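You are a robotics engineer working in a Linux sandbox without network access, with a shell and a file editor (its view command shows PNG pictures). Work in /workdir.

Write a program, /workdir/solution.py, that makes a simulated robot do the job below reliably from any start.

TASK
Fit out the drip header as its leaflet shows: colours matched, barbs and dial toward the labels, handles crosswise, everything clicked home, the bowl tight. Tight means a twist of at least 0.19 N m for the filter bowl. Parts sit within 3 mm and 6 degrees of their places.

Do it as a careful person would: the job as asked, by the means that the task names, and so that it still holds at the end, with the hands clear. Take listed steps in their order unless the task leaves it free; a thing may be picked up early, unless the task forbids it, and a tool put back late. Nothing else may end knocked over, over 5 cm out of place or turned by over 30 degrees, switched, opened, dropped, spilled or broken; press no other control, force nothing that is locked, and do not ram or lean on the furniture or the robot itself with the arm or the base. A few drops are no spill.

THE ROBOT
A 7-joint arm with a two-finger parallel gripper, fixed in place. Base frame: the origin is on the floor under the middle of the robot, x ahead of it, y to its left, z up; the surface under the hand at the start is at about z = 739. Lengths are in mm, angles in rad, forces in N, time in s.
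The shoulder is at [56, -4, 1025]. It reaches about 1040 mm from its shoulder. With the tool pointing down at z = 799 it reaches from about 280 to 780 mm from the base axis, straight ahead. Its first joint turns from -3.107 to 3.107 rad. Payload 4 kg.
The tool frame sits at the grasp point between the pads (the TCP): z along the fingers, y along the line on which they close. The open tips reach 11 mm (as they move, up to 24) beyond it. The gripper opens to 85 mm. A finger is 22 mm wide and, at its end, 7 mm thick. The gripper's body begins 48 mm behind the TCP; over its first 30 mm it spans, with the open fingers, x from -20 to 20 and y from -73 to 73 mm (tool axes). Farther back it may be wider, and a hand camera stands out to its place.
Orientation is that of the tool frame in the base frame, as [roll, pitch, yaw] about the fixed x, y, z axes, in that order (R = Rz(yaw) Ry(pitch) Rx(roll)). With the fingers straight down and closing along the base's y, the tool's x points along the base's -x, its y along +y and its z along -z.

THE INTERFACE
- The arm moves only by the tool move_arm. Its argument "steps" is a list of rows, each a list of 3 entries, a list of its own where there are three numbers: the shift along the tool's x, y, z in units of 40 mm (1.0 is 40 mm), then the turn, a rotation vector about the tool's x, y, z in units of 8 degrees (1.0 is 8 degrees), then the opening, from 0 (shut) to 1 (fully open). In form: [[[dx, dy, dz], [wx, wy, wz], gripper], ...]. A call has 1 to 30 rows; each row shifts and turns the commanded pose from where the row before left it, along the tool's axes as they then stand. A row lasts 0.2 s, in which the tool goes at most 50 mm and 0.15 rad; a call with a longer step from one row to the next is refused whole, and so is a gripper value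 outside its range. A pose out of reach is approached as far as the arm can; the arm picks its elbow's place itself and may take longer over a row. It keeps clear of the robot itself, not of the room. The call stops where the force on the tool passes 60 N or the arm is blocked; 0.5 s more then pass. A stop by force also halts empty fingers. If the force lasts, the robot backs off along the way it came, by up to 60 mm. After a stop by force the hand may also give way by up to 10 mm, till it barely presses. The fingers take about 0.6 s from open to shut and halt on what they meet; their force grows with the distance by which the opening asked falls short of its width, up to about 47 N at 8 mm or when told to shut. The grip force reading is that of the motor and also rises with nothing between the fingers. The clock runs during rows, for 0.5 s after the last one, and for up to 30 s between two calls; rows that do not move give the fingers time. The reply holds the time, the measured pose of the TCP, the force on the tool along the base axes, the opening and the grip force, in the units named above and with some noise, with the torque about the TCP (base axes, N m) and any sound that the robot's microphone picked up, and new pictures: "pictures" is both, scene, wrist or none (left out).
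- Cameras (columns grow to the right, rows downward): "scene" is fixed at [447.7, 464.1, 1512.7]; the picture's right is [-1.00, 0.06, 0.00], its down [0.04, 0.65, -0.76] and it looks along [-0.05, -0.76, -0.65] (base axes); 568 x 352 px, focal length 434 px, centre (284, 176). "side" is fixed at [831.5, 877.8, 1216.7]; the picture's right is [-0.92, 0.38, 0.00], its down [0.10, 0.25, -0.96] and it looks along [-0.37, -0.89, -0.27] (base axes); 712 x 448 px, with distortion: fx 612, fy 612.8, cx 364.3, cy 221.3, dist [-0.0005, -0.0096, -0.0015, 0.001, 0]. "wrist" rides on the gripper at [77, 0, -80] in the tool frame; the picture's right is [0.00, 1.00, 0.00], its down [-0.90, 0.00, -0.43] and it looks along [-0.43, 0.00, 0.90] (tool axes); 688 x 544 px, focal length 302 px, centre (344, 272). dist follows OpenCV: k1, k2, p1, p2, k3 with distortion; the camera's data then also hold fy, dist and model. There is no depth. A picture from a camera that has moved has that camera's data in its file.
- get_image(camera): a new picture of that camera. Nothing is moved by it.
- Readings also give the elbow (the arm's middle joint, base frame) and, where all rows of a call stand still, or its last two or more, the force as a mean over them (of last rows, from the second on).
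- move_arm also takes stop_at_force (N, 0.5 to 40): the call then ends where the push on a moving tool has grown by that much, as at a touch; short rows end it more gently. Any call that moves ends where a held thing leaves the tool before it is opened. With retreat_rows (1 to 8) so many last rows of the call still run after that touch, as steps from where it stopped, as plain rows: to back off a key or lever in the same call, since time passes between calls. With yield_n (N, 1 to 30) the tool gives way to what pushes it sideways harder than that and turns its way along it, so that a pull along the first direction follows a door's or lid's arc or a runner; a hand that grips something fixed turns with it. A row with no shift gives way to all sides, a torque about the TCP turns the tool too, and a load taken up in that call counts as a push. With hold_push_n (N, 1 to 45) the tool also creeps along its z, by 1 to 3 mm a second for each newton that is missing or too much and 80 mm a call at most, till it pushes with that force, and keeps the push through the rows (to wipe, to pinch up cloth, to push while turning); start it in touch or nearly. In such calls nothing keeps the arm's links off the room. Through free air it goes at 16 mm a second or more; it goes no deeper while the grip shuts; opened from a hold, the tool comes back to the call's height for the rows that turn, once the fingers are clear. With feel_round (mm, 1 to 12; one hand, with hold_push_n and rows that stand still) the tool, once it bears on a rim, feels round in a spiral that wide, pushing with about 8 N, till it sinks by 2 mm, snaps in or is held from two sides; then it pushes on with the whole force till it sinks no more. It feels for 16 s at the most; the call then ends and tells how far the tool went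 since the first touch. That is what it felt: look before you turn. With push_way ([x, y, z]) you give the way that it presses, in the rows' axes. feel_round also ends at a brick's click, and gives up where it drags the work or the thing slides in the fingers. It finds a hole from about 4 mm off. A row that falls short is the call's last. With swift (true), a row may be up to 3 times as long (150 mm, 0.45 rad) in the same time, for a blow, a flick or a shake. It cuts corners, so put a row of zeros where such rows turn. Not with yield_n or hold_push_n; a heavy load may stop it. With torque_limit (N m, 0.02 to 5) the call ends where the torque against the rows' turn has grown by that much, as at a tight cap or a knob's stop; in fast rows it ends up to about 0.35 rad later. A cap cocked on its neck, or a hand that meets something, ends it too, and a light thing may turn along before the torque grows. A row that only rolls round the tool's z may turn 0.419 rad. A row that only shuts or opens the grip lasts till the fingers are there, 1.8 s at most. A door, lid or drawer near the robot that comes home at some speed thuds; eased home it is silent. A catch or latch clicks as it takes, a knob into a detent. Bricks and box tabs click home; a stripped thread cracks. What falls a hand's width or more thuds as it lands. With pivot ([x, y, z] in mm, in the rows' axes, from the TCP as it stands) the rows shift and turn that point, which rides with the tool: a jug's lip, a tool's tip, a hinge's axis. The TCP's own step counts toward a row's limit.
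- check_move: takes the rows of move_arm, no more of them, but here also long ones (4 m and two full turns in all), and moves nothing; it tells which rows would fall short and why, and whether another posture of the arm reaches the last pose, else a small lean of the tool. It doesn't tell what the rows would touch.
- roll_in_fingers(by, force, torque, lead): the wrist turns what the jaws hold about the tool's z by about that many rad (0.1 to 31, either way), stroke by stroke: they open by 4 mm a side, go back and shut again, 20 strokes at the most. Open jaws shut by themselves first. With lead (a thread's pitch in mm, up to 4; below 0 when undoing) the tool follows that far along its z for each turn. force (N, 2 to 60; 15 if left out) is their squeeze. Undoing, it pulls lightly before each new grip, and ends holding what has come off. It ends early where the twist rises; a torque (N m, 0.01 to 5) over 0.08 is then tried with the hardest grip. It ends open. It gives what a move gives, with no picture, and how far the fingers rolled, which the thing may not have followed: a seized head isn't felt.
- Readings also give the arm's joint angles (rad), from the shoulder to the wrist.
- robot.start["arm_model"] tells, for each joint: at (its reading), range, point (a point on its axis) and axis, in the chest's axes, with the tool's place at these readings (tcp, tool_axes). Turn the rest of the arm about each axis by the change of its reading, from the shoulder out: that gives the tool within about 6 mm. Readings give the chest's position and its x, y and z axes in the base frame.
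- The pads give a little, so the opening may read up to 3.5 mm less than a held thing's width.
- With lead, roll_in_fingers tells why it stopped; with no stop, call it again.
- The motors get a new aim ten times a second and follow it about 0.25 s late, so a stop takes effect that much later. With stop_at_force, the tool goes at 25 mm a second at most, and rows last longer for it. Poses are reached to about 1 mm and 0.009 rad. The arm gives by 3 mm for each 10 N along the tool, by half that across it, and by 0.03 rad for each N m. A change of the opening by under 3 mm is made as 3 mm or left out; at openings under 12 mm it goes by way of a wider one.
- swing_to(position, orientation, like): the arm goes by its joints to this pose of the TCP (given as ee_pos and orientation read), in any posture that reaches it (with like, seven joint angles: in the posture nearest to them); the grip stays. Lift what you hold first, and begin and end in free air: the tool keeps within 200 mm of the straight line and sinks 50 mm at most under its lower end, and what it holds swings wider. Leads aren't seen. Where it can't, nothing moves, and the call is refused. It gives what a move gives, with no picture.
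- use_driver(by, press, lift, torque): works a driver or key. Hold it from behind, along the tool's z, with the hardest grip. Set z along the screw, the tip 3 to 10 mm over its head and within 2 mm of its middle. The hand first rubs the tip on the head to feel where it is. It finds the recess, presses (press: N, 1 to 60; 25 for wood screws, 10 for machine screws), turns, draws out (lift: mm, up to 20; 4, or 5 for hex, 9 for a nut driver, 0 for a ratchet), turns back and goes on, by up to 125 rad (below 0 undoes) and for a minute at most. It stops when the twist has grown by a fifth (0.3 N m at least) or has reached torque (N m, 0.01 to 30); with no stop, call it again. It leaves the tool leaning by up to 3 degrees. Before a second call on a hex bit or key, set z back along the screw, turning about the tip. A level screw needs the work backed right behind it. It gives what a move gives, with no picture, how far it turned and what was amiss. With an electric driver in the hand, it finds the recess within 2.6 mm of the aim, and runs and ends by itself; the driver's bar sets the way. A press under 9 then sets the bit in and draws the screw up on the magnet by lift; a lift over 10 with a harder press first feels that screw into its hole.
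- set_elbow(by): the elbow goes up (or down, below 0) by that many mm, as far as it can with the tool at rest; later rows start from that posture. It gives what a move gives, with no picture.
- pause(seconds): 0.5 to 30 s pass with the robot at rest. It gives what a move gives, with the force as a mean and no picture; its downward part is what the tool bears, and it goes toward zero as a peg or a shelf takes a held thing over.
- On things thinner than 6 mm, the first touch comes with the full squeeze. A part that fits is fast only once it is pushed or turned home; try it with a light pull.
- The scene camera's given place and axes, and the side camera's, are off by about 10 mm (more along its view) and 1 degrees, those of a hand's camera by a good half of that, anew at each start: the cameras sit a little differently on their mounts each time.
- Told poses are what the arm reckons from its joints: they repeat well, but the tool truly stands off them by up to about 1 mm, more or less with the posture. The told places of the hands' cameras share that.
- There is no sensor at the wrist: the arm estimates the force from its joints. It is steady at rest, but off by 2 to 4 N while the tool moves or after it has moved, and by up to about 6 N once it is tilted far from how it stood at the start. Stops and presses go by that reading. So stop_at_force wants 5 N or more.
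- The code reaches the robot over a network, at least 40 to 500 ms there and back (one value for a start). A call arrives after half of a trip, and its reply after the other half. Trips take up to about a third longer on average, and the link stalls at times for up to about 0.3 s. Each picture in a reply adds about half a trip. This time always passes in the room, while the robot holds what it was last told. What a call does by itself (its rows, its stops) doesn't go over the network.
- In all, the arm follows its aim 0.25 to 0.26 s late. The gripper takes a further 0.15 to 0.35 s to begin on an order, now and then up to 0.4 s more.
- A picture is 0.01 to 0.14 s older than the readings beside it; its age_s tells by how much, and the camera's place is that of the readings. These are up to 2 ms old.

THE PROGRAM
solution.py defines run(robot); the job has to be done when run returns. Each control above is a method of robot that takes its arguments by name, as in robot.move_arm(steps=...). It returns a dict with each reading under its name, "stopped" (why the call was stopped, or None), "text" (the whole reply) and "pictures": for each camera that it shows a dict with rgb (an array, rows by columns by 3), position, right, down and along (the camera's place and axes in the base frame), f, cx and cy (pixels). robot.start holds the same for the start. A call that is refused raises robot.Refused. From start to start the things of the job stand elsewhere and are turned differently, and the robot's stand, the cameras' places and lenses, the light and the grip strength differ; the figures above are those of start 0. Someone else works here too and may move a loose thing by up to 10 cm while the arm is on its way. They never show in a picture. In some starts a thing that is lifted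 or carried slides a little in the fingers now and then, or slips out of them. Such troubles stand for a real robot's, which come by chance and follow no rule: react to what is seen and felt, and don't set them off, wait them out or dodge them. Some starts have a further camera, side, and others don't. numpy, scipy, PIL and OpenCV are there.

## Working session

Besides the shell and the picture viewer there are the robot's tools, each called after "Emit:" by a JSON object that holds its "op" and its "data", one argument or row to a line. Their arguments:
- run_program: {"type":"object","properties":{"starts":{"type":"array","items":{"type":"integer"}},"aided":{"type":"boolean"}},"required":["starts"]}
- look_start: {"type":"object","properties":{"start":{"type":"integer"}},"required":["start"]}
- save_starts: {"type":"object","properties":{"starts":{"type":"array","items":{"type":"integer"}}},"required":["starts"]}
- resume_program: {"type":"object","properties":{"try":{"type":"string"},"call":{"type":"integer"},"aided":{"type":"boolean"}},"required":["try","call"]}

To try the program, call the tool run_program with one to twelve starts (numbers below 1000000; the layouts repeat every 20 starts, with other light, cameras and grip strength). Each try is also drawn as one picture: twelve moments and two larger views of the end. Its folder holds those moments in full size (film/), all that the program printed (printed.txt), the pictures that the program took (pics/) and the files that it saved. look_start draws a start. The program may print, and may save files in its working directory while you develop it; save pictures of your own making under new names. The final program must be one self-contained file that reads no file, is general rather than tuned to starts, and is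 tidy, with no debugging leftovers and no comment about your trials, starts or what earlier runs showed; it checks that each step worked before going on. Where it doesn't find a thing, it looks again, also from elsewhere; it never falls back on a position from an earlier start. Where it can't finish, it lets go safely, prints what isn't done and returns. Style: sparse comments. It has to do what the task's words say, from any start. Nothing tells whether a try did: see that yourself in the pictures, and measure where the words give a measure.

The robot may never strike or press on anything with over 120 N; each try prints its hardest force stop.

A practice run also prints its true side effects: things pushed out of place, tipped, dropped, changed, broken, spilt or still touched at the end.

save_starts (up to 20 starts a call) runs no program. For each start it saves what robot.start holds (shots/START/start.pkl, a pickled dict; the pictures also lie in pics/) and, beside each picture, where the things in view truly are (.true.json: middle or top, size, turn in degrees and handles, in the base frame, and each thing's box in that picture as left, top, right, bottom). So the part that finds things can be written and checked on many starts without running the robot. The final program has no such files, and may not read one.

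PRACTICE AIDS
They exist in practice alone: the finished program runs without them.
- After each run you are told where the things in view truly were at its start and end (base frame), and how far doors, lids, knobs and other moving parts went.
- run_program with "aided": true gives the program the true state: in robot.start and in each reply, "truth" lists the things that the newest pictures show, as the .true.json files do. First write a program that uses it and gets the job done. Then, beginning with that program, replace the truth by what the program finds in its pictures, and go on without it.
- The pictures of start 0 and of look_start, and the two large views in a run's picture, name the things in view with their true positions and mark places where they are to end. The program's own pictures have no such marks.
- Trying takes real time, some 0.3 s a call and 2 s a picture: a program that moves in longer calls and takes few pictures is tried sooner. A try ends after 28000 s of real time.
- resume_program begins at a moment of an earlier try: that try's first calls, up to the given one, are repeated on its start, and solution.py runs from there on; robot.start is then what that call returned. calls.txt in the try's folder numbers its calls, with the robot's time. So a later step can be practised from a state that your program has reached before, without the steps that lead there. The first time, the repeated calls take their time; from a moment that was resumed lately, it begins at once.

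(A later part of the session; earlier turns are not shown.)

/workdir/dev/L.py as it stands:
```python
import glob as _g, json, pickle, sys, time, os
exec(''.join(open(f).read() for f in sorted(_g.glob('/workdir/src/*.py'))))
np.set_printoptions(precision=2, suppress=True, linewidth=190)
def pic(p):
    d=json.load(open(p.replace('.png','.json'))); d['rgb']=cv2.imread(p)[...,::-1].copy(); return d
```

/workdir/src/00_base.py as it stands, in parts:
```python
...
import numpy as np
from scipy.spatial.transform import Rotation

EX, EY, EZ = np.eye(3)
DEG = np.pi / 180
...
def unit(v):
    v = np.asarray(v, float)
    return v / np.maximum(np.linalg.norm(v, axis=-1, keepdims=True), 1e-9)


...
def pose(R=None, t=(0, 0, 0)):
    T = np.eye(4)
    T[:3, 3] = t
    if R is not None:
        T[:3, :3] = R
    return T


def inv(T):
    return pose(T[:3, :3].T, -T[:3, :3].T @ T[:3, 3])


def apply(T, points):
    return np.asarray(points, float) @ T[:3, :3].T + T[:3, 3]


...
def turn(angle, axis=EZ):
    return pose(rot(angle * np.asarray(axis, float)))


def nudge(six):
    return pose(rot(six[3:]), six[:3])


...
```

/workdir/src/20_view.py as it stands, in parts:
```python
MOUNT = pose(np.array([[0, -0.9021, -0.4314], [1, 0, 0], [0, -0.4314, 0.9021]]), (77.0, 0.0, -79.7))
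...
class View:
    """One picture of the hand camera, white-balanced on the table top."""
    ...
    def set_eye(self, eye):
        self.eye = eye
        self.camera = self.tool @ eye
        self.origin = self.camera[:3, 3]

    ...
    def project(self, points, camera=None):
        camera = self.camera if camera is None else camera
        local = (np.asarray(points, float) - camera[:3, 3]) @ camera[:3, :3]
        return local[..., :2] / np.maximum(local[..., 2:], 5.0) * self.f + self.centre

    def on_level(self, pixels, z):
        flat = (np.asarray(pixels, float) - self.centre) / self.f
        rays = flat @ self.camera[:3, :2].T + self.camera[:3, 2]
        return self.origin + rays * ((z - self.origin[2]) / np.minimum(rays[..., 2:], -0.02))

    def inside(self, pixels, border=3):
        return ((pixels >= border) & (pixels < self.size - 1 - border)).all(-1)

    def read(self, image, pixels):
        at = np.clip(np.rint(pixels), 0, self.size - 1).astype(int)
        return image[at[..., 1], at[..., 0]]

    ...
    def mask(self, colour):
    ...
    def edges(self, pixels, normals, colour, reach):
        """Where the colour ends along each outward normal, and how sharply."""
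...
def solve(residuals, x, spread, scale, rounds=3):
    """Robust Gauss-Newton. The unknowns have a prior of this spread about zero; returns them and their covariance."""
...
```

View /tmp/m.png

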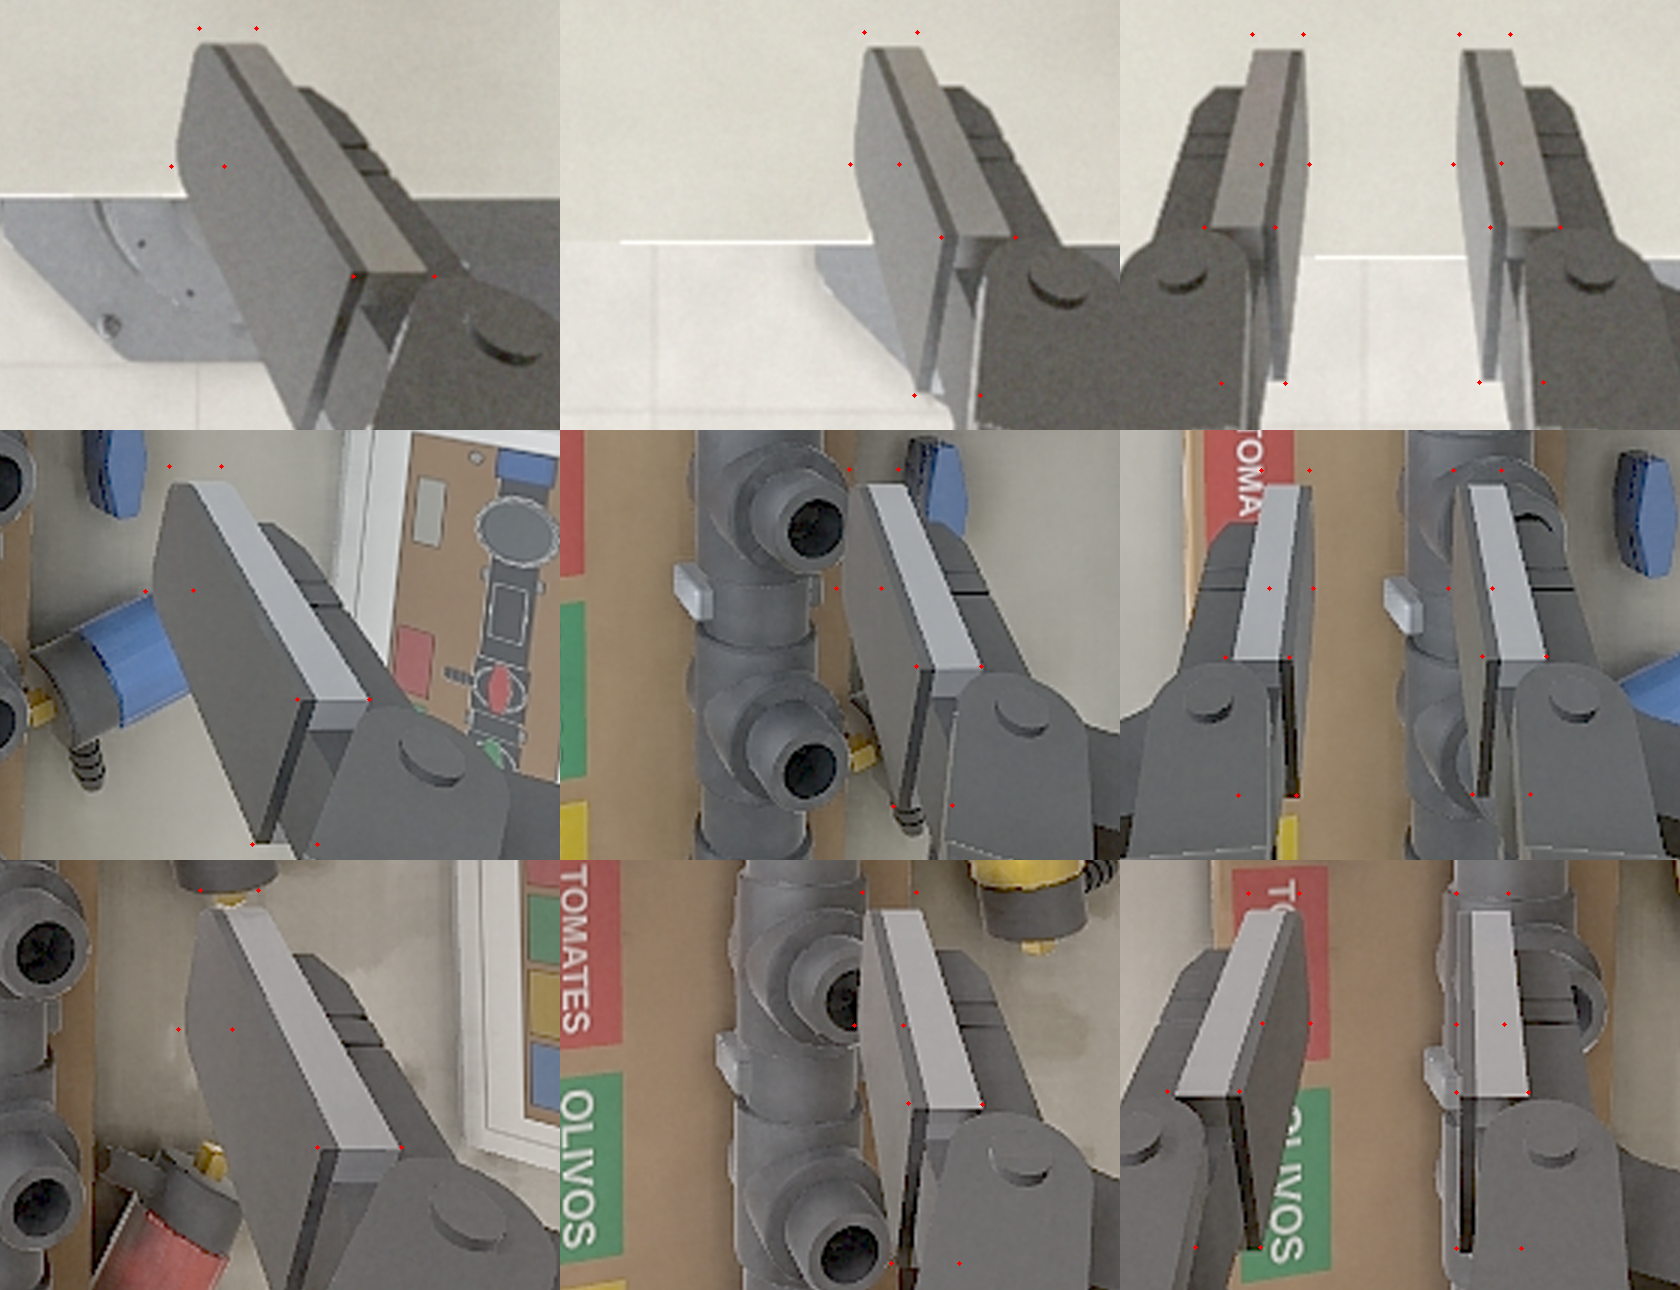

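```bash
cd /workdir
sed -i 's/^from scipy.spatial.transform import Rotation/from scipy.spatial import ConvexHull\nfrom scipy.spatial.transform import Rotation/' src/00_base.py
cat > src/15_solid.py <<'E'


class Solid:
    """A convex piece of one colour, kept as its corners and its face planes."""

    def __init__(self, corners, colour, planes=None):
        self.corners, self.colour = np.asarray(corners, float), colour
        self.planes = np.unique(ConvexHull(self.corners).equations.round(5), axis=0) if planes is None else planes
        self.middle = (self.corners.max(0) + self.corners.min(0)) / 2
        self.radius = np.linalg.norm(self.corners - self.middle, axis=1).max()

    def at(self, T):
        return Solid(apply(T, self.corners), self.colour, self.planes @ inv(T))

    def distance(self, points):
        """Never more than the true distance; below zero inside."""
        return (points @ self.planes[:, :3].T + self.planes[:, 3]).max(-1)

    def crossing(self, origin, points):
        """Where rays from the origin enter, in units of the way to each point; infinite for a miss."""
        slope = (points - origin) @ self.planes[:, :3].T
        height = self.planes[:, :3] @ origin + self.planes[:, 3]
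        t = -height / np.where(np.abs(slope) < 1e-9, 1e-9, slope)
        enter, leave = np.where(slope < 0, t, 0).max(1), np.where(slope >= 0, t, np.inf).min(1)
        return np.where(enter < leave, enter, np.inf)


def box(x, y, z, colour):
    return Solid(list(itertools.product(x, y, z)), colour)


def lathe(profile, colour, sides=24, phase=0.0):
    """The solid swept by (radius, height) pairs round the z axis."""
    angles = phase + np.arange(sides) * 2 * np.pi / sides
    return Solid([(r * np.cos(a), r * np.sin(a), z) for r, z in profile for a in angles], colour)


def rod(radius, low, high, colour, sides=24, phase=0.0):
    return lathe([(radius, low), (radius, high)], colour, sides, phase)


def placed(solids, T):
    return [solid.at(T) for solid in solids]
E
cat > src/25_fit.py <<'E'


def outline(view, solids, others=(), spacing=3.0):
    """Points on the visible outline of some solids, with their outward normals in the picture and their colours."""
    points, normals, owners = [], [], []
    for k, solid in enumerate(solids):
        flat = view.project(solid.corners)
        ring = cv2.convexHull(flat.astype(np.float32), returnPoints=False)[:, 0]
        sides = flat[np.roll(ring, -1)] - flat[ring]
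        lengths = np.maximum(np.linalg.norm(sides, axis=1), 1e-6)
        ends = np.cumsum(lengths)
        count = int(np.clip(ends[-1] / spacing, 10, 70))
        way = (np.arange(count) + 0.5) * ends[-1] / count
        side = np.searchsorted(ends, way)
        a, b = solid.corners[ring[side]], solid.corners[np.roll(ring, -1)[side]]
        share = 1 - (ends[side] - way) / lengths[side]
        share = share / np.linalg.norm(b - view.origin, axis=1) / (
            share / np.linalg.norm(b - view.origin, axis=1) + (1 - share) / np.linalg.norm(a - view.origin, axis=1))
        points.append(a + (b - a) * share[:, None])
        normals.append(sides[side, ::-1] * [1, -1] / lengths[side, None])
        owners.append(np.full(count, k))
    points, normals, owners = np.vstack(points), np.vstack(normals), np.concatenate(owners)
    colours = np.array([solid.colour for solid in solids])[owners]
    depth = (points - view.origin) @ view.camera[:3, 2]
    beyond = points + normals @ view.camera[:3, :2].T * (2.5 * depth / view.f)[:, None]
    seen = view.inside(view.project(points), 5) & (depth > 30)
    own = np.ones(len(points), bool)
    for k, solid in enumerate(solids):
        hit = np.where(owners == k, np.inf, solid.crossing(view.origin, beyond))
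        plain = (colours == solid.colour) | np.isin(colours, ('black', 'grey'))
        own &= ~((hit < 1 - 1 / depth) | (np.isfinite(hit) & plain))
        own &= (owners == k) | (solid.crossing(view.origin, points) > 1 - 1 / depth)
    rays = unit(points - view.origin)
    for solid in others:
        to_solid = solid.middle - view.origin
        if (np.linalg.norm(np.cross(rays, to_solid), axis=1) < solid.radius + 5).any():
            hit = np.minimum(solid.crossing(view.origin, beyond), solid.crossing(view.origin, points))
            alike = (colours == solid.colour) | (np.isin(colours, ('black', 'grey')) & (solid.colour in ('black', 'grey')))
            seen &= ~((hit < 1) | (np.isfinite(hit) & alike))
    keep = own & seen
    return points[keep], normals[keep], colours[keep], keep.sum() / max(own.sum(), 1)


def find_outline(view, points, normals, colours, reach):
    pixels = view.project(points)
    found, strength = pixels.copy(), np.zeros(len(pixels))
    for colour in set(colours):
        mine = colours == colour
        found[mine], strength[mine] = view.edges(pixels[mine], normals[mine], colour, reach)
    return found, np.clip(strength / 0.12 - 0.3, 0, 1)


def refine(sights, solids, T, spread, reaches=(8, 5, 3, 2), axes=None):
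    """Moves solids onto their outline in each (view, frame, other solids). T is their pose in those frames.

    The spread is the prior of a shift and a turn about their middle, along the frame's axes or the ones given.
    """
    pivot = pose(axes, apply(T, np.mean([solid.middle for solid in solids], 0)))
    base, x, covariance = inv(pivot) @ T, np.zeros(6), np.diag(np.square(spread))
    for reach in reaches:
        now, data = pivot @ nudge(x), []
        for view, where, others in sights:
            points, normals, colours, _ = outline(view, placed(solids, where @ now @ base), others)
            if len(points):
                found, trust = find_outline(view, points, normals, colours, reach)
                data.append((view, where, apply(inv(where @ now), points), found, normals, trust))
        if not data:
            break

        def residuals(x):
            moved = pivot @ nudge(x)
            gaps = [((view.project(apply(where @ moved, local)) - found) * normals).sum(1)
                    for view, where, local, found, normals, _ in data]
            return np.concatenate(gaps), np.concatenate([d[5] for d in data]) * min(1.0, 3 / reach)

        x, covariance = solve(residuals, x, spread, max(0.5 * reach, 1.0), 1)
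    return pivot @ nudge(x) @ base, np.sqrt(np.diag(covariance))


def agreement(view, solids, others=()):
    """How well the picture shows these solids (0 to 1), and the share of their outline that is in sight."""
    points, normals, colours, share = outline(view, solids, others, 2.0)
    if len(points) < 6:
        return 0.0, 0.0
    pixels = view.project(points)
    found, trust = find_outline(view, points, normals, colours, 3)
    slack = np.clip(0.8 * view.f / np.linalg.norm(points - view.origin, axis=1), 1.3, 2.2)
    sharp = trust * np.exp(-0.5 * (np.linalg.norm(found - pixels, axis=1) / slack) ** 2)
    filled = np.zeros(len(points))
    for colour in set(colours):
        mine = colours == colour
        filled[mine] = np.max([view.read(view.mask(colour), pixels[mine] - k * normals[mine]) for k in (2, 3.5)], 0)
    return float(np.mean(sharp * (0.25 + 0.75 * filled))), share
E
cat > dev/dims.py <<'E'
exec(open('/workdir/dev/L.py').read())
cal=pickle.load(open('dev/cal004.pkl','rb'))
SIDE=turn(np.pi/2,EX)
def tap(d): return [rod(d[0],0,d[1],'blue',12,d[8]),rod(d[2],d[1],d[3],'black'),box((-d[4],d[4]),(-d[4],d[4]),(d[3],d[9]),'yellow'),rod(d[5],14,d[6],'black',12).at(pose(t=(0,0,d[7]))@SIDE)]
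def handle(d): return [Solid([(x,y,z) for x,y in ((d[0],d[1]),(d[0],-d[1]),(-d[0],d[1]),(-d[0],-d[1]),(d[4],d[2]),(d[4],-d[2]),(-d[4],d[2]),(-d[4],-d[2])) for z in (0,d[3])],'blue')]
def cart(d): return [lathe([(d[0]-d[2],0),(d[0],d[3]),(d[0],d[1]-d[4]),(d[0]-d[5],d[1])],'yellow')]
def pack(d): return [rod(d[0],0,d[1],'orange')]
def gauge(d): return [rod(d[0],-d[1],d[1],'black',32).at(pose(t=(0,0,d[2]))@SIDE),rod(d[3],d[4],27,'yellow',6,d[6]),rod(d[5],0,d[4],'yellow',12)]
def bowl(d): return [rod(d[0],0,d[1],'grey'),lathe([(d[2],d[1]),(d[3],d[4]),(d[5],d[6]),(8,d[7])],'grey')]
def spine(d): return [lathe([(d[0],14),(d[0],d[1]-d[2]),(d[3],d[1])],'white')]
def views(s,ns): return [View(pic(f'runs/003_start{s}/pics/{n:03d}_wrist.png'),85,MOUNT@nudge(EYE[s])) for n in ns]
EYE={6:cal[6][1],1:np.zeros(6)}
def fit(fn,d,vs,Ts,sp,free_eye=False,dsp=1.5):
    best=None
    for T in Ts:
        T,_=refine([(v,np.eye(4),[]) for v in vs],fn(d),T,[10,10,10,.2,.2,.2],(25,16,10,6,4)); sc=np.mean([agreement(v,placed(fn(d),T))[0] for v in vs])
        if best is None or sc>best[0]: best=(sc,T)
    T=best[1]; d=np.array(d,float); x=np.zeros(12+len(d)); eye0=vs[0].eye
    for reach in (6,4,3,3,2,2):
        so=placed(fn(d+x[12:]),T@nudge(x[:6])); data=[]
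        for v in vs:
            v.set_eye(eye0@nudge(x[6:12])); P,N,c,_=outline(v,so); f,w=find_outline(v,P,N,c,reach)
            own=np.argmin([np.abs(s.distance(P))+10*(c!=s.colour) for s in so],0); data.append((v,f,N,w,own))
        def res(x):
            so=placed(fn(d+x[12:]),T@nudge(x[:6])); r=[]
            for v,f,N,w,own in data:
                sup=np.array([(N@v.project(s.corners,v.tool@eye0@nudge(x[6:12])).T).max(1) for s in so]); r.append(sup[own,np.arange(len(own))]-(f*N).sum(1))
            return np.concatenate(r),np.concatenate([q[3] for q in data])
        x,C=solve(res,x,list(sp)+([5,5,5,.005,.005,.005] if free_eye else [.3,.3,.3,.001,.001,.001])+[dsp]*len(d),1.0,1)
    T=T@nudge(x[:6]); print(fn.__name__,'dims',d+x[12:],'pos',T[:3,3],'z',T[:3,2],'y',T[:3,1],'eye',x[6:9],'score',np.round([agreement(v,placed(fn(d+x[12:]),T))[0] for v in vs],2))
    if free_eye: EYE[1]=EYE[1]+x[6:12]
    for v in vs[:2]:
        P,N,c,_=outline(v,placed(fn(d+x[12:]),T)); uv=v.project(P); m=uv.mean(0).astype(int)
        im=cv2.resize((255*(v.raw[...,::-1]/255.)**0.6).astype(np.uint8),None,fx=2,fy=2,interpolation=cv2.INTER_CUBIC)
        for u in uv*2+.5: cv2.circle(im,(int(u[0]+.5),int(u[1]+.5)),1,(0,0,255),-1)
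        OUT.append(cv2.getRectSubPix(im,(360,360),(float(m[0]*2),float(m[1]*2))))
OUT=[]; F=[3,3,3,.1,.1,.1]; U=[3,3,.2,.002,.002,.1]
def lying(c,yaws,rolls,h): return [pose(t=c)@turn(y*DEG)@SIDE@turn(r*DEG)@pose(t=(0,0,-h)) for y in yaws for r in rolls]
td=[17,36,16,53,4,5,38,44,0.0,61]
fit(tap,td,views(6,(27,30,32,35,37)),lying((368,-458,755),range(0,360,45),(72,-72),30),F)
fit(handle,[20,4,8,17,1],views(6,(16,19,21)),[pose(t=(569,-422,739))@turn(-142*DEG)],U)
fit(cart,[7,32,1.5,2,2,1.5],views(6,(5,8,10)),[pose(t=(477,-526,739))],U)
fit(pack,[18,64],views(6,(46,48,51)),[pose(t=(289,307,739))],U)
fit(tap,td,views(1,(5,18,7,10,12,15)),lying((245,-366,755),range(0,360,45),(72,-72),30),F,True)
fit(gauge,[22.5,11,47.5,8.3,15,5,0],views(1,(24,26,29)),lying((400,424,750),range(0,360,30),(0,),35),F)
fit(bowl,[28,28,25,25,98,21,104,107],views(1,(38,41,36)),lying((611,292,766),range(0,360,45),(0,),53),F)
fit(spine,[7.5,92,4,5],views(1,(49,47,52)),[pose(t=(512,348,745))],U)
cv2.imwrite('/tmp/m.png',np.vstack([np.hstack(OUT[i:i+4]) for i in range(0,16,4)]))
E
time python3 dev/dims.py
```

```text
tap dims [17.17 33.84 15.69 51.58  3.46  4.4  38.13 43.07 -0.21 60.72] pos [ 338.88 -444.27  754.52] z [ 0.73 -0.68  0.02] y [-0.66 -0.7   0.28] eye [-0.41  0.19 -0.08] score [0.68 0.82 0.59 0.62 0.73]
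handle dims [19.96  4.16  7.61 17.33  0.93] pos [ 570.01 -422.    737.56] z [-0.02  0.03  1.  ] y [ 0.61 -0.79  0.04] eye [-0.06  0.01  0.01] score [0.98 0.96 0.9 ]
cart dims [ 6.84 32.32  1.5   1.52  1.67  1.5 ] pos [ 477.25 -526.22  738.6 ] z [-0. -0.  1.] y [-0.13  0.99  0.  ] eye [-0.47  0.04  0.06] score [0.81 0.98 0.83]
pack dims [18.03 63.73] pos [289.82 306.96 738.94] z [ 0.01 -0.01  1.  ] y [0.06 1.   0.01] eye [-0.26 -0.07 -0.02] score [0.98 0.88 0.99]
tap dims [16.66 35.76 16.07 53.13  3.44  4.37 36.58 44.62  0.1  61.31] pos [ 274.55 -346.47  754.  ] z [-0.95 -0.32  0.  ] y [-0.31  0.92  0.25] eye [-3.13 -1.19 -0.38] score [0.18 0.16 0.24 0.2  0.05 0.24]
gauge dims [22.55 10.13 47.54  8.71 15.61  4.9   0.48] pos [362.17 431.55 747.49] z [ 0.99 -0.13  0.03] y [-0.04 -0.03  1.  ] eye [-0.15  0.57  0.04] score [0.62 0.84 0.19]
bowl dims [ 27.93  28.14  25.21  24.8   97.65  22.16 103.62 107.  ] pos [613.44 242.37 765.61] z [-0.09  1.   -0.02] y [-0.48 -0.03  0.87] eye [0.01 0.02 0.06] score [0.76 0.08 0.76]
spine dims [ 7.29 92.22  4.25  5.15] pos [507.18 352.62 748.83] z [0.06 0.02 1.  ] y [ 0.15  0.99 -0.03] eye [ 0.04 -0.05 -0.  ] score [0.3  0.23 0.43]
real	0m7.019s
user	0m6.924s
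sys	0m0.205s
```

View /tmp/m.png

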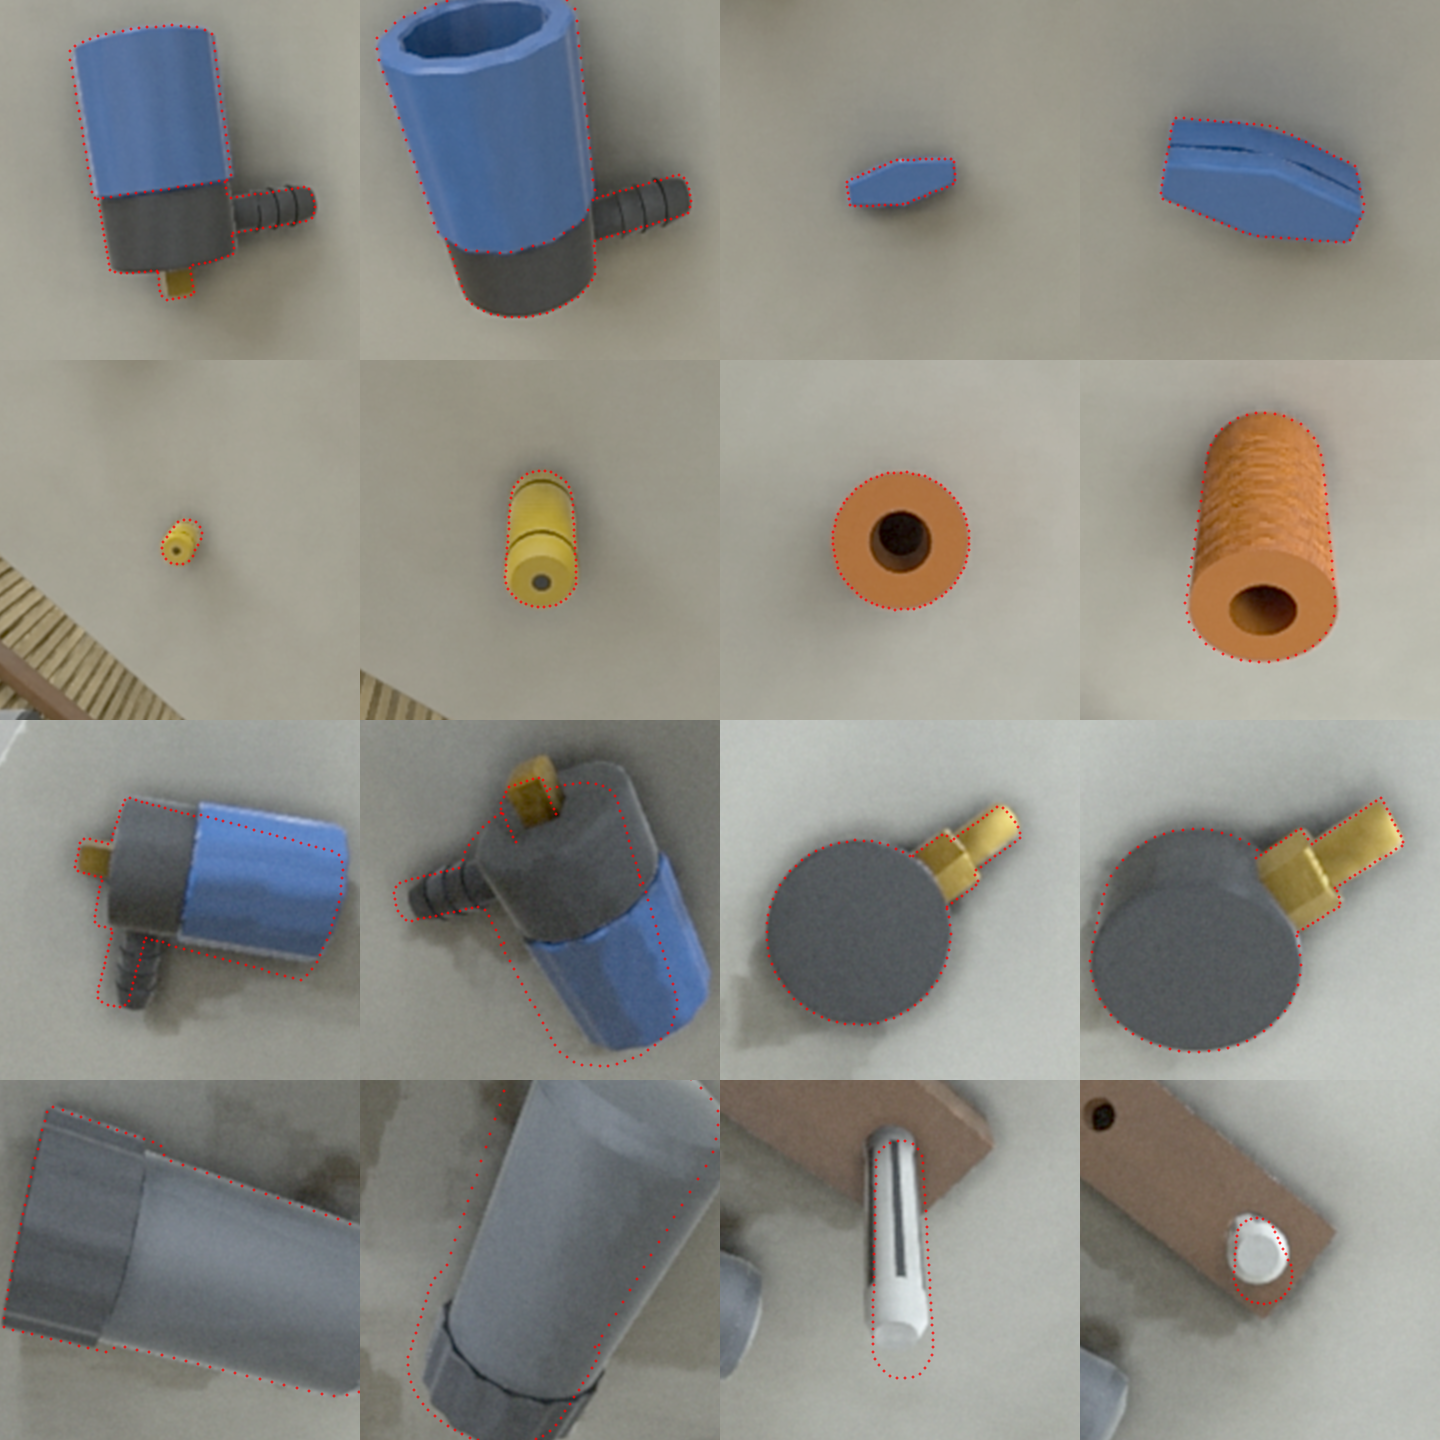

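```bash
cd /workdir && cat > /tmp/k.py <<'E'
exec(open('/workdir/dev/L.py').read())
sys.path.insert(0,'/workdir/dev'); 
cal=pickle.load(open('dev/cal004.pkl','rb')); H,e=cal[0]
V={n:View(pic(f'runs/002_start0/pics/{n:03d}_wrist.png'),85,MOUNT@nudge(e)) for n in (2,7,12,16,21,23,26,29,32,34,37,39,41)}
def tri(obs):
    A=np.zeros((3,3));b=np.zeros(3)
    for v,uv in obs:
        r=unit(v.camera[:3,:3]@np.r_[(np.array(uv)-v.centre)/v.f,1]);M=np.eye(3)-np.outer(r,r);A+=M;b+=M@v.origin
    return np.linalg.solve(A,b)
def m(x,y): return ((x%929+.5)/1.35-.5,(y%540+.5)/1.35-.5)
h=lambda P: apply(inv(H),P)
print('board',h(V[32].on_level([m(1009,135),m(1855,142),m(1794,367),m(1058,362)],754)))
print('rack corner',h(tri([(V[29],m(231,127)),(V[41],m(1113,1136))])),h(tri([(V[29],m(238,221)),(V[41],m(1159,1248))])),'holes',h(tri([(V[29],m(188,174)),(V[41],m(1075,1198))])),h(tri([(V[29],m(96,173)),(V[41],m(970,1198))])))
a=V[23].on_level(m(698,1257),740);b=V[26].on_level(m(1191,1250),740); print('leaf',h(a),h(b),np.linalg.norm(a-b))
c=tri([(V[7],m(634,152)),(V[21],m(1282,934))]);d=tri([(V[7],m(641,383)),(V[2],(0,0))]) if 0 else None
print('leaf pt',h(c)); y=np.cross(EZ,unit(b-a)); print('slope',np.degrees(np.arctan2((c-a)@y,c[2]-740)))
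n=unit(np.cross(b-a,c-a))
for v,uv in ((V[12],m(1091,476)),(V[7],m(900,471))):
    r=v.camera[:3,:3]@np.r_[(np.array(uv)-v.centre)/v.f,1]; p=v.origin+r*((a-v.origin)@n)/(r@n); print('top',h(p),np.linalg.norm(np.cross(p-a,unit(b-a))))
AL=turn(np.pi/2,EY)
def hs():
    P=pose(t=(0,0,40))@AL
    return [box((-62,368),(-76,44),(0,15),'wood'),rod(16,-45,120,'black').at(P),rod(18.5,105,355,'black').at(P),rod(17.5,-66,-42,'blue').at(P),rod(26,15,59,'black'),rod(22,59,70,'black'),rod(11,58,71,'yellow').at(pose(t=(68,0,0)))]+[s.at(pose(t=(132+64*k,0,0))) for k in range(4) for s in (rod(17,40,63,'black'),rod(12,63,77,'black'))]
ims=[]
for n_,cr in ((34,(250,70,540,290)),(37,(230,90,520,310)),(41,(200,80,490,300)),(29,(200,90,490,310))):
    v=V[n_]; P,N,c,_=outline(v,placed(hs(),H)); k=3
    im=cv2.resize((255*(v.raw[...,::-1]/255.)**0.55).astype(np.uint8),None,fx=k,fy=k,interpolation=cv2.INTER_CUBIC)
    for s in placed(hs(),H):
        cv2.polylines(im,[cv2.convexHull(((v.project(s.corners)+.5)*k).astype(np.int32))],True,(0,0,255),1)
    ims.append(im[cr[1]*k:cr[3]*k,cr[0]*k:cr[2]*k])
cv2.imwrite('/tmp/m.png',np.vstack([np.hstack(ims[:2]),np.hstack(ims[2:])]))
E
python3 /tmp/k.py
```

```text
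board [[362.42 -76.    15.59]
 [-62.87 -76.62  15.59]
 [-63.09  40.44  15.59]
 [361.68  41.75  15.59]]
rack corner [406.76 -79.68  16.39] [407.63 -35.59  17.62] holes [431.81 -57.95  18.82] [477.54 -57.95  19.22]
leaf [-61.23 156.55   1.59] [358.32 217.45   1.59] 423.93982763654833
leaf pt [ 35.37 261.37 164.36]
slope 28.90189348979796
top [332.24 361.12 265.92] 301.9302822818217
top [-56.78 304.87 266.31] 302.38532374686514
```

View /tmp/m.png

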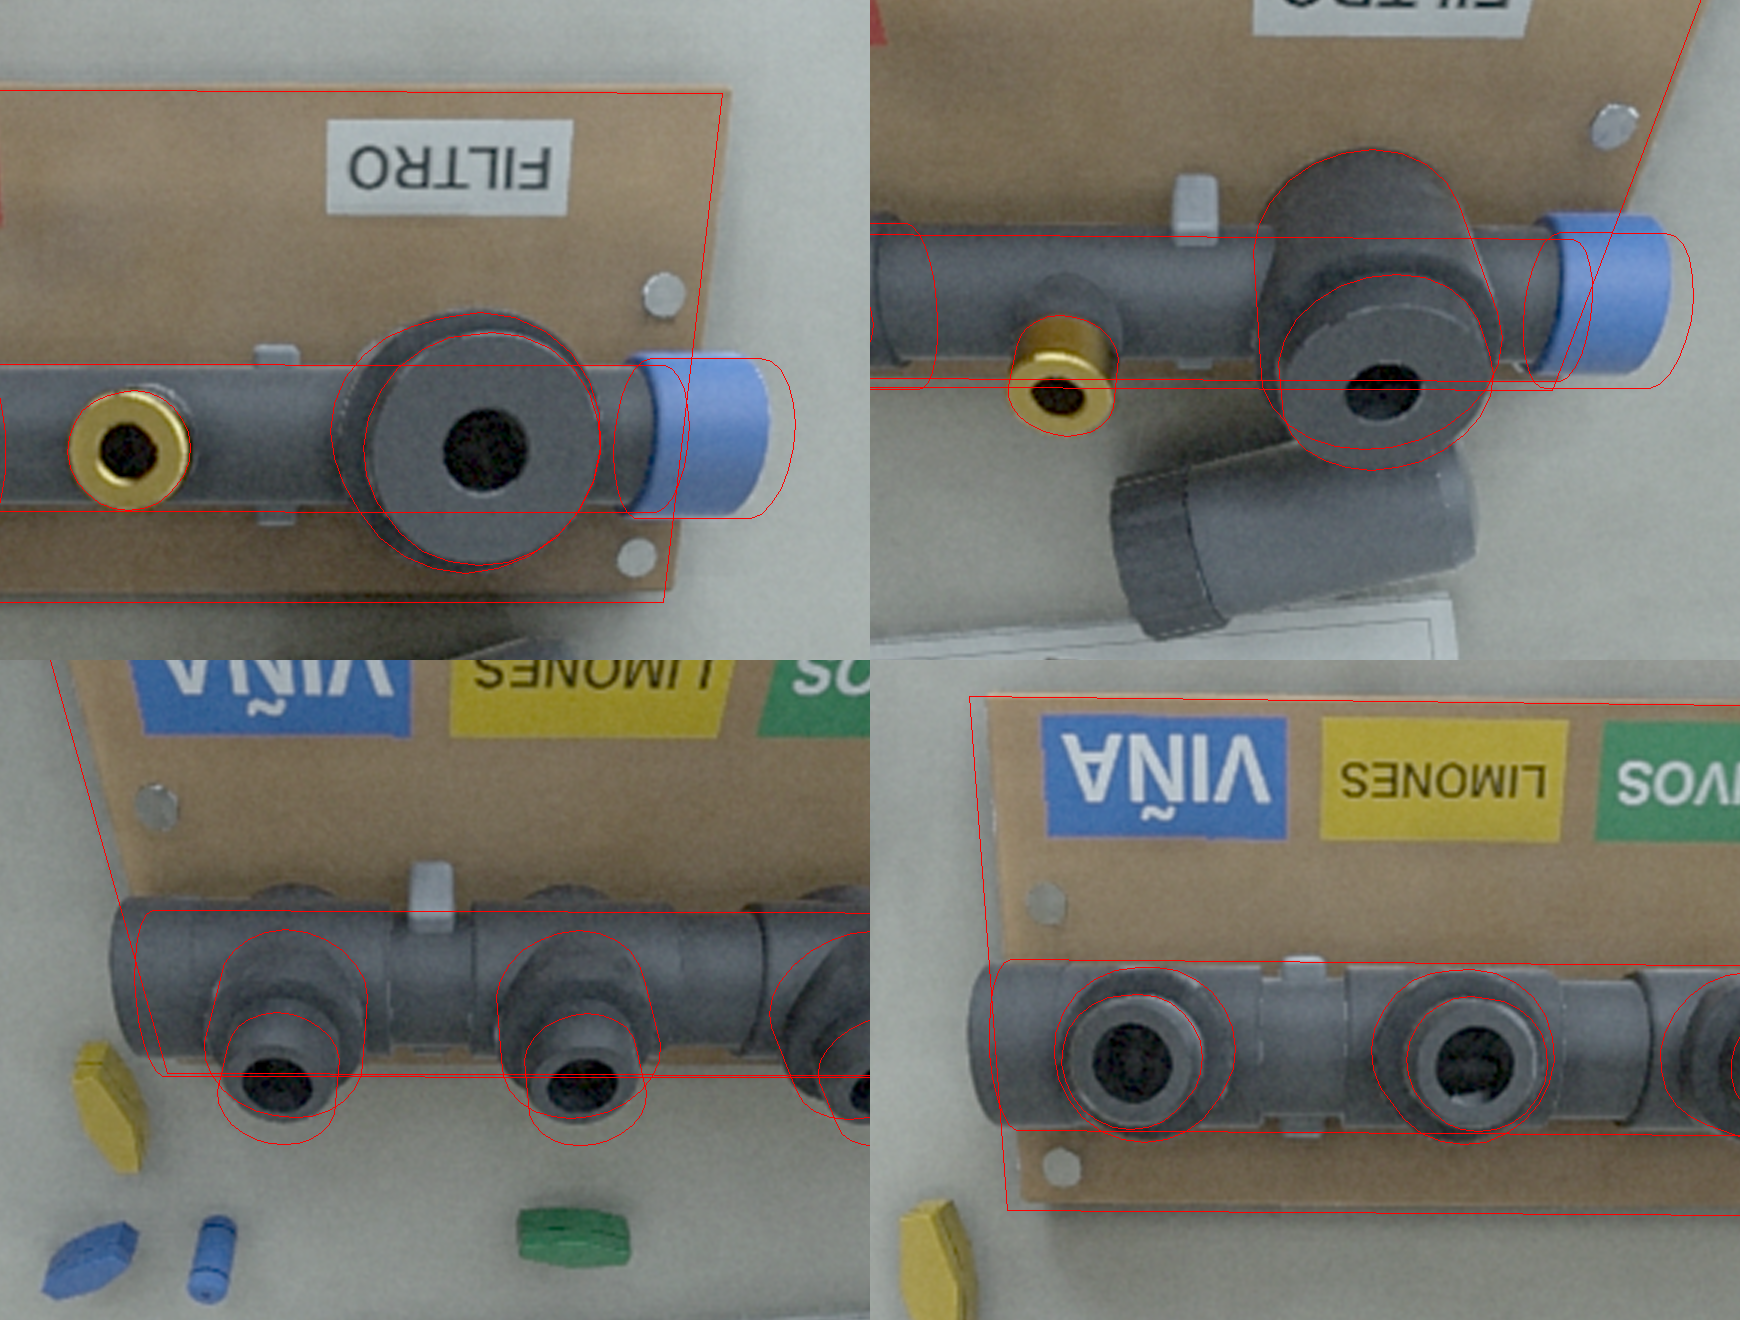

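```bash
cd /workdir && ls -la . src dev runs && wc -l src/*.py
```

```text
.:
total 52
drwxr-xr-x  8 agent agent  4096 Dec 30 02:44 .
drwxr-xr-x 22 root  root   4096 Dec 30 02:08 ..
drwxr-xr-x  2 agent agent  4096 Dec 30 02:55 dev
drwxr-xr-x  2 agent agent  4096 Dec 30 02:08 pics
drwxr-xr-x 11 agent agent  4096 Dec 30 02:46 runs
drwxr-xr-x 22 agent agent  4096 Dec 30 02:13 shots
-rw-r--r--  1 agent agent 15955 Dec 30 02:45 solution.py
drwxr-xr-x  2 agent agent  4096 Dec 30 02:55 src
drwxr-xr-x  3 agent agent  4096 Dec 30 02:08 start0

dev:
total 44
drwxr-xr-x 2 agent agent 4096 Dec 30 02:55 .
drwxr-xr-x 8 agent agent 4096 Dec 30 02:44 ..
-rw-r--r-- 1 agent agent  298 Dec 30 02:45 L.py
-rw-r--r-- 1 agent agent  247 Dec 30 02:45 build.py
-rw-r--r-- 1 agent agent 1778 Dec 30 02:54 cal004.pkl
-rw-r--r-- 1 agent agent 3849 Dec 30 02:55 dims.py
-rw-r--r-- 1 agent agent 3251 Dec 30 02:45 h_data.py
-rw-r--r-- 1 agent agent 1287 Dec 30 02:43 hdr0.py
-rw-r--r-- 1 agent agent 3729 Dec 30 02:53 hdr1.py
-rw-r--r-- 1 agent agent  854 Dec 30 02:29 mont.py
-rw-r--r-- 1 agent agent  952 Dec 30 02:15 u.py

runs:
total 44
drwxr-xr-x 11 agent agent 4096 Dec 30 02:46 .
drwxr-xr-x  8 agent agent 4096 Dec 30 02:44 ..
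drwxr-xr-x  4 agent agent 4096 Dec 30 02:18 002_start0
drwxr-xr-x  4 agent agent 4096 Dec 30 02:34 003_start1
drwxr-xr-x  4 agent agent 4096 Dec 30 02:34 003_start6
drwxr-xr-x  4 agent agent 4096 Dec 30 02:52 004_start0
drwxr-xr-x  4 agent agent 4096 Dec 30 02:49 004_start10
drwxr-xr-x  4 agent agent 4096 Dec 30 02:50 004_start13
drwxr-xr-x  4 agent agent 4096 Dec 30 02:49 004_start14
drwxr-xr-x  4 agent agent 4096 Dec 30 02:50 004_start5
drwxr-xr-x  4 agent agent 4096 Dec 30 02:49 004_start6

src:
total 40
drwxr-xr-x 2 agent agent 4096 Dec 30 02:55 .
drwxr-xr-x 8 agent agent 4096 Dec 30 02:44 ..
-rw-r--r-- 1 agent agent 1741 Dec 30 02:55 00_base.py
-rw-r--r-- 1 agent agent 2620 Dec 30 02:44 10_arm.py
-rw-r--r-- 1 agent agent 1812 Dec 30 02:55 15_solid.py
-rw-r--r-- 1 agent agent 6281 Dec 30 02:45 20_view.py
-rw-r--r-- 1 agent agent 5119 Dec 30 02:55 25_fit.py
-rw-r--r-- 1 agent agent 2097 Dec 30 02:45 30_header.py
   82 src/00_base.py
   50 src/10_arm.py
   43 src/15_solid.py
  122 src/20_view.py
   93 src/25_fit.py
   41 src/30_header.py
  431 total
```

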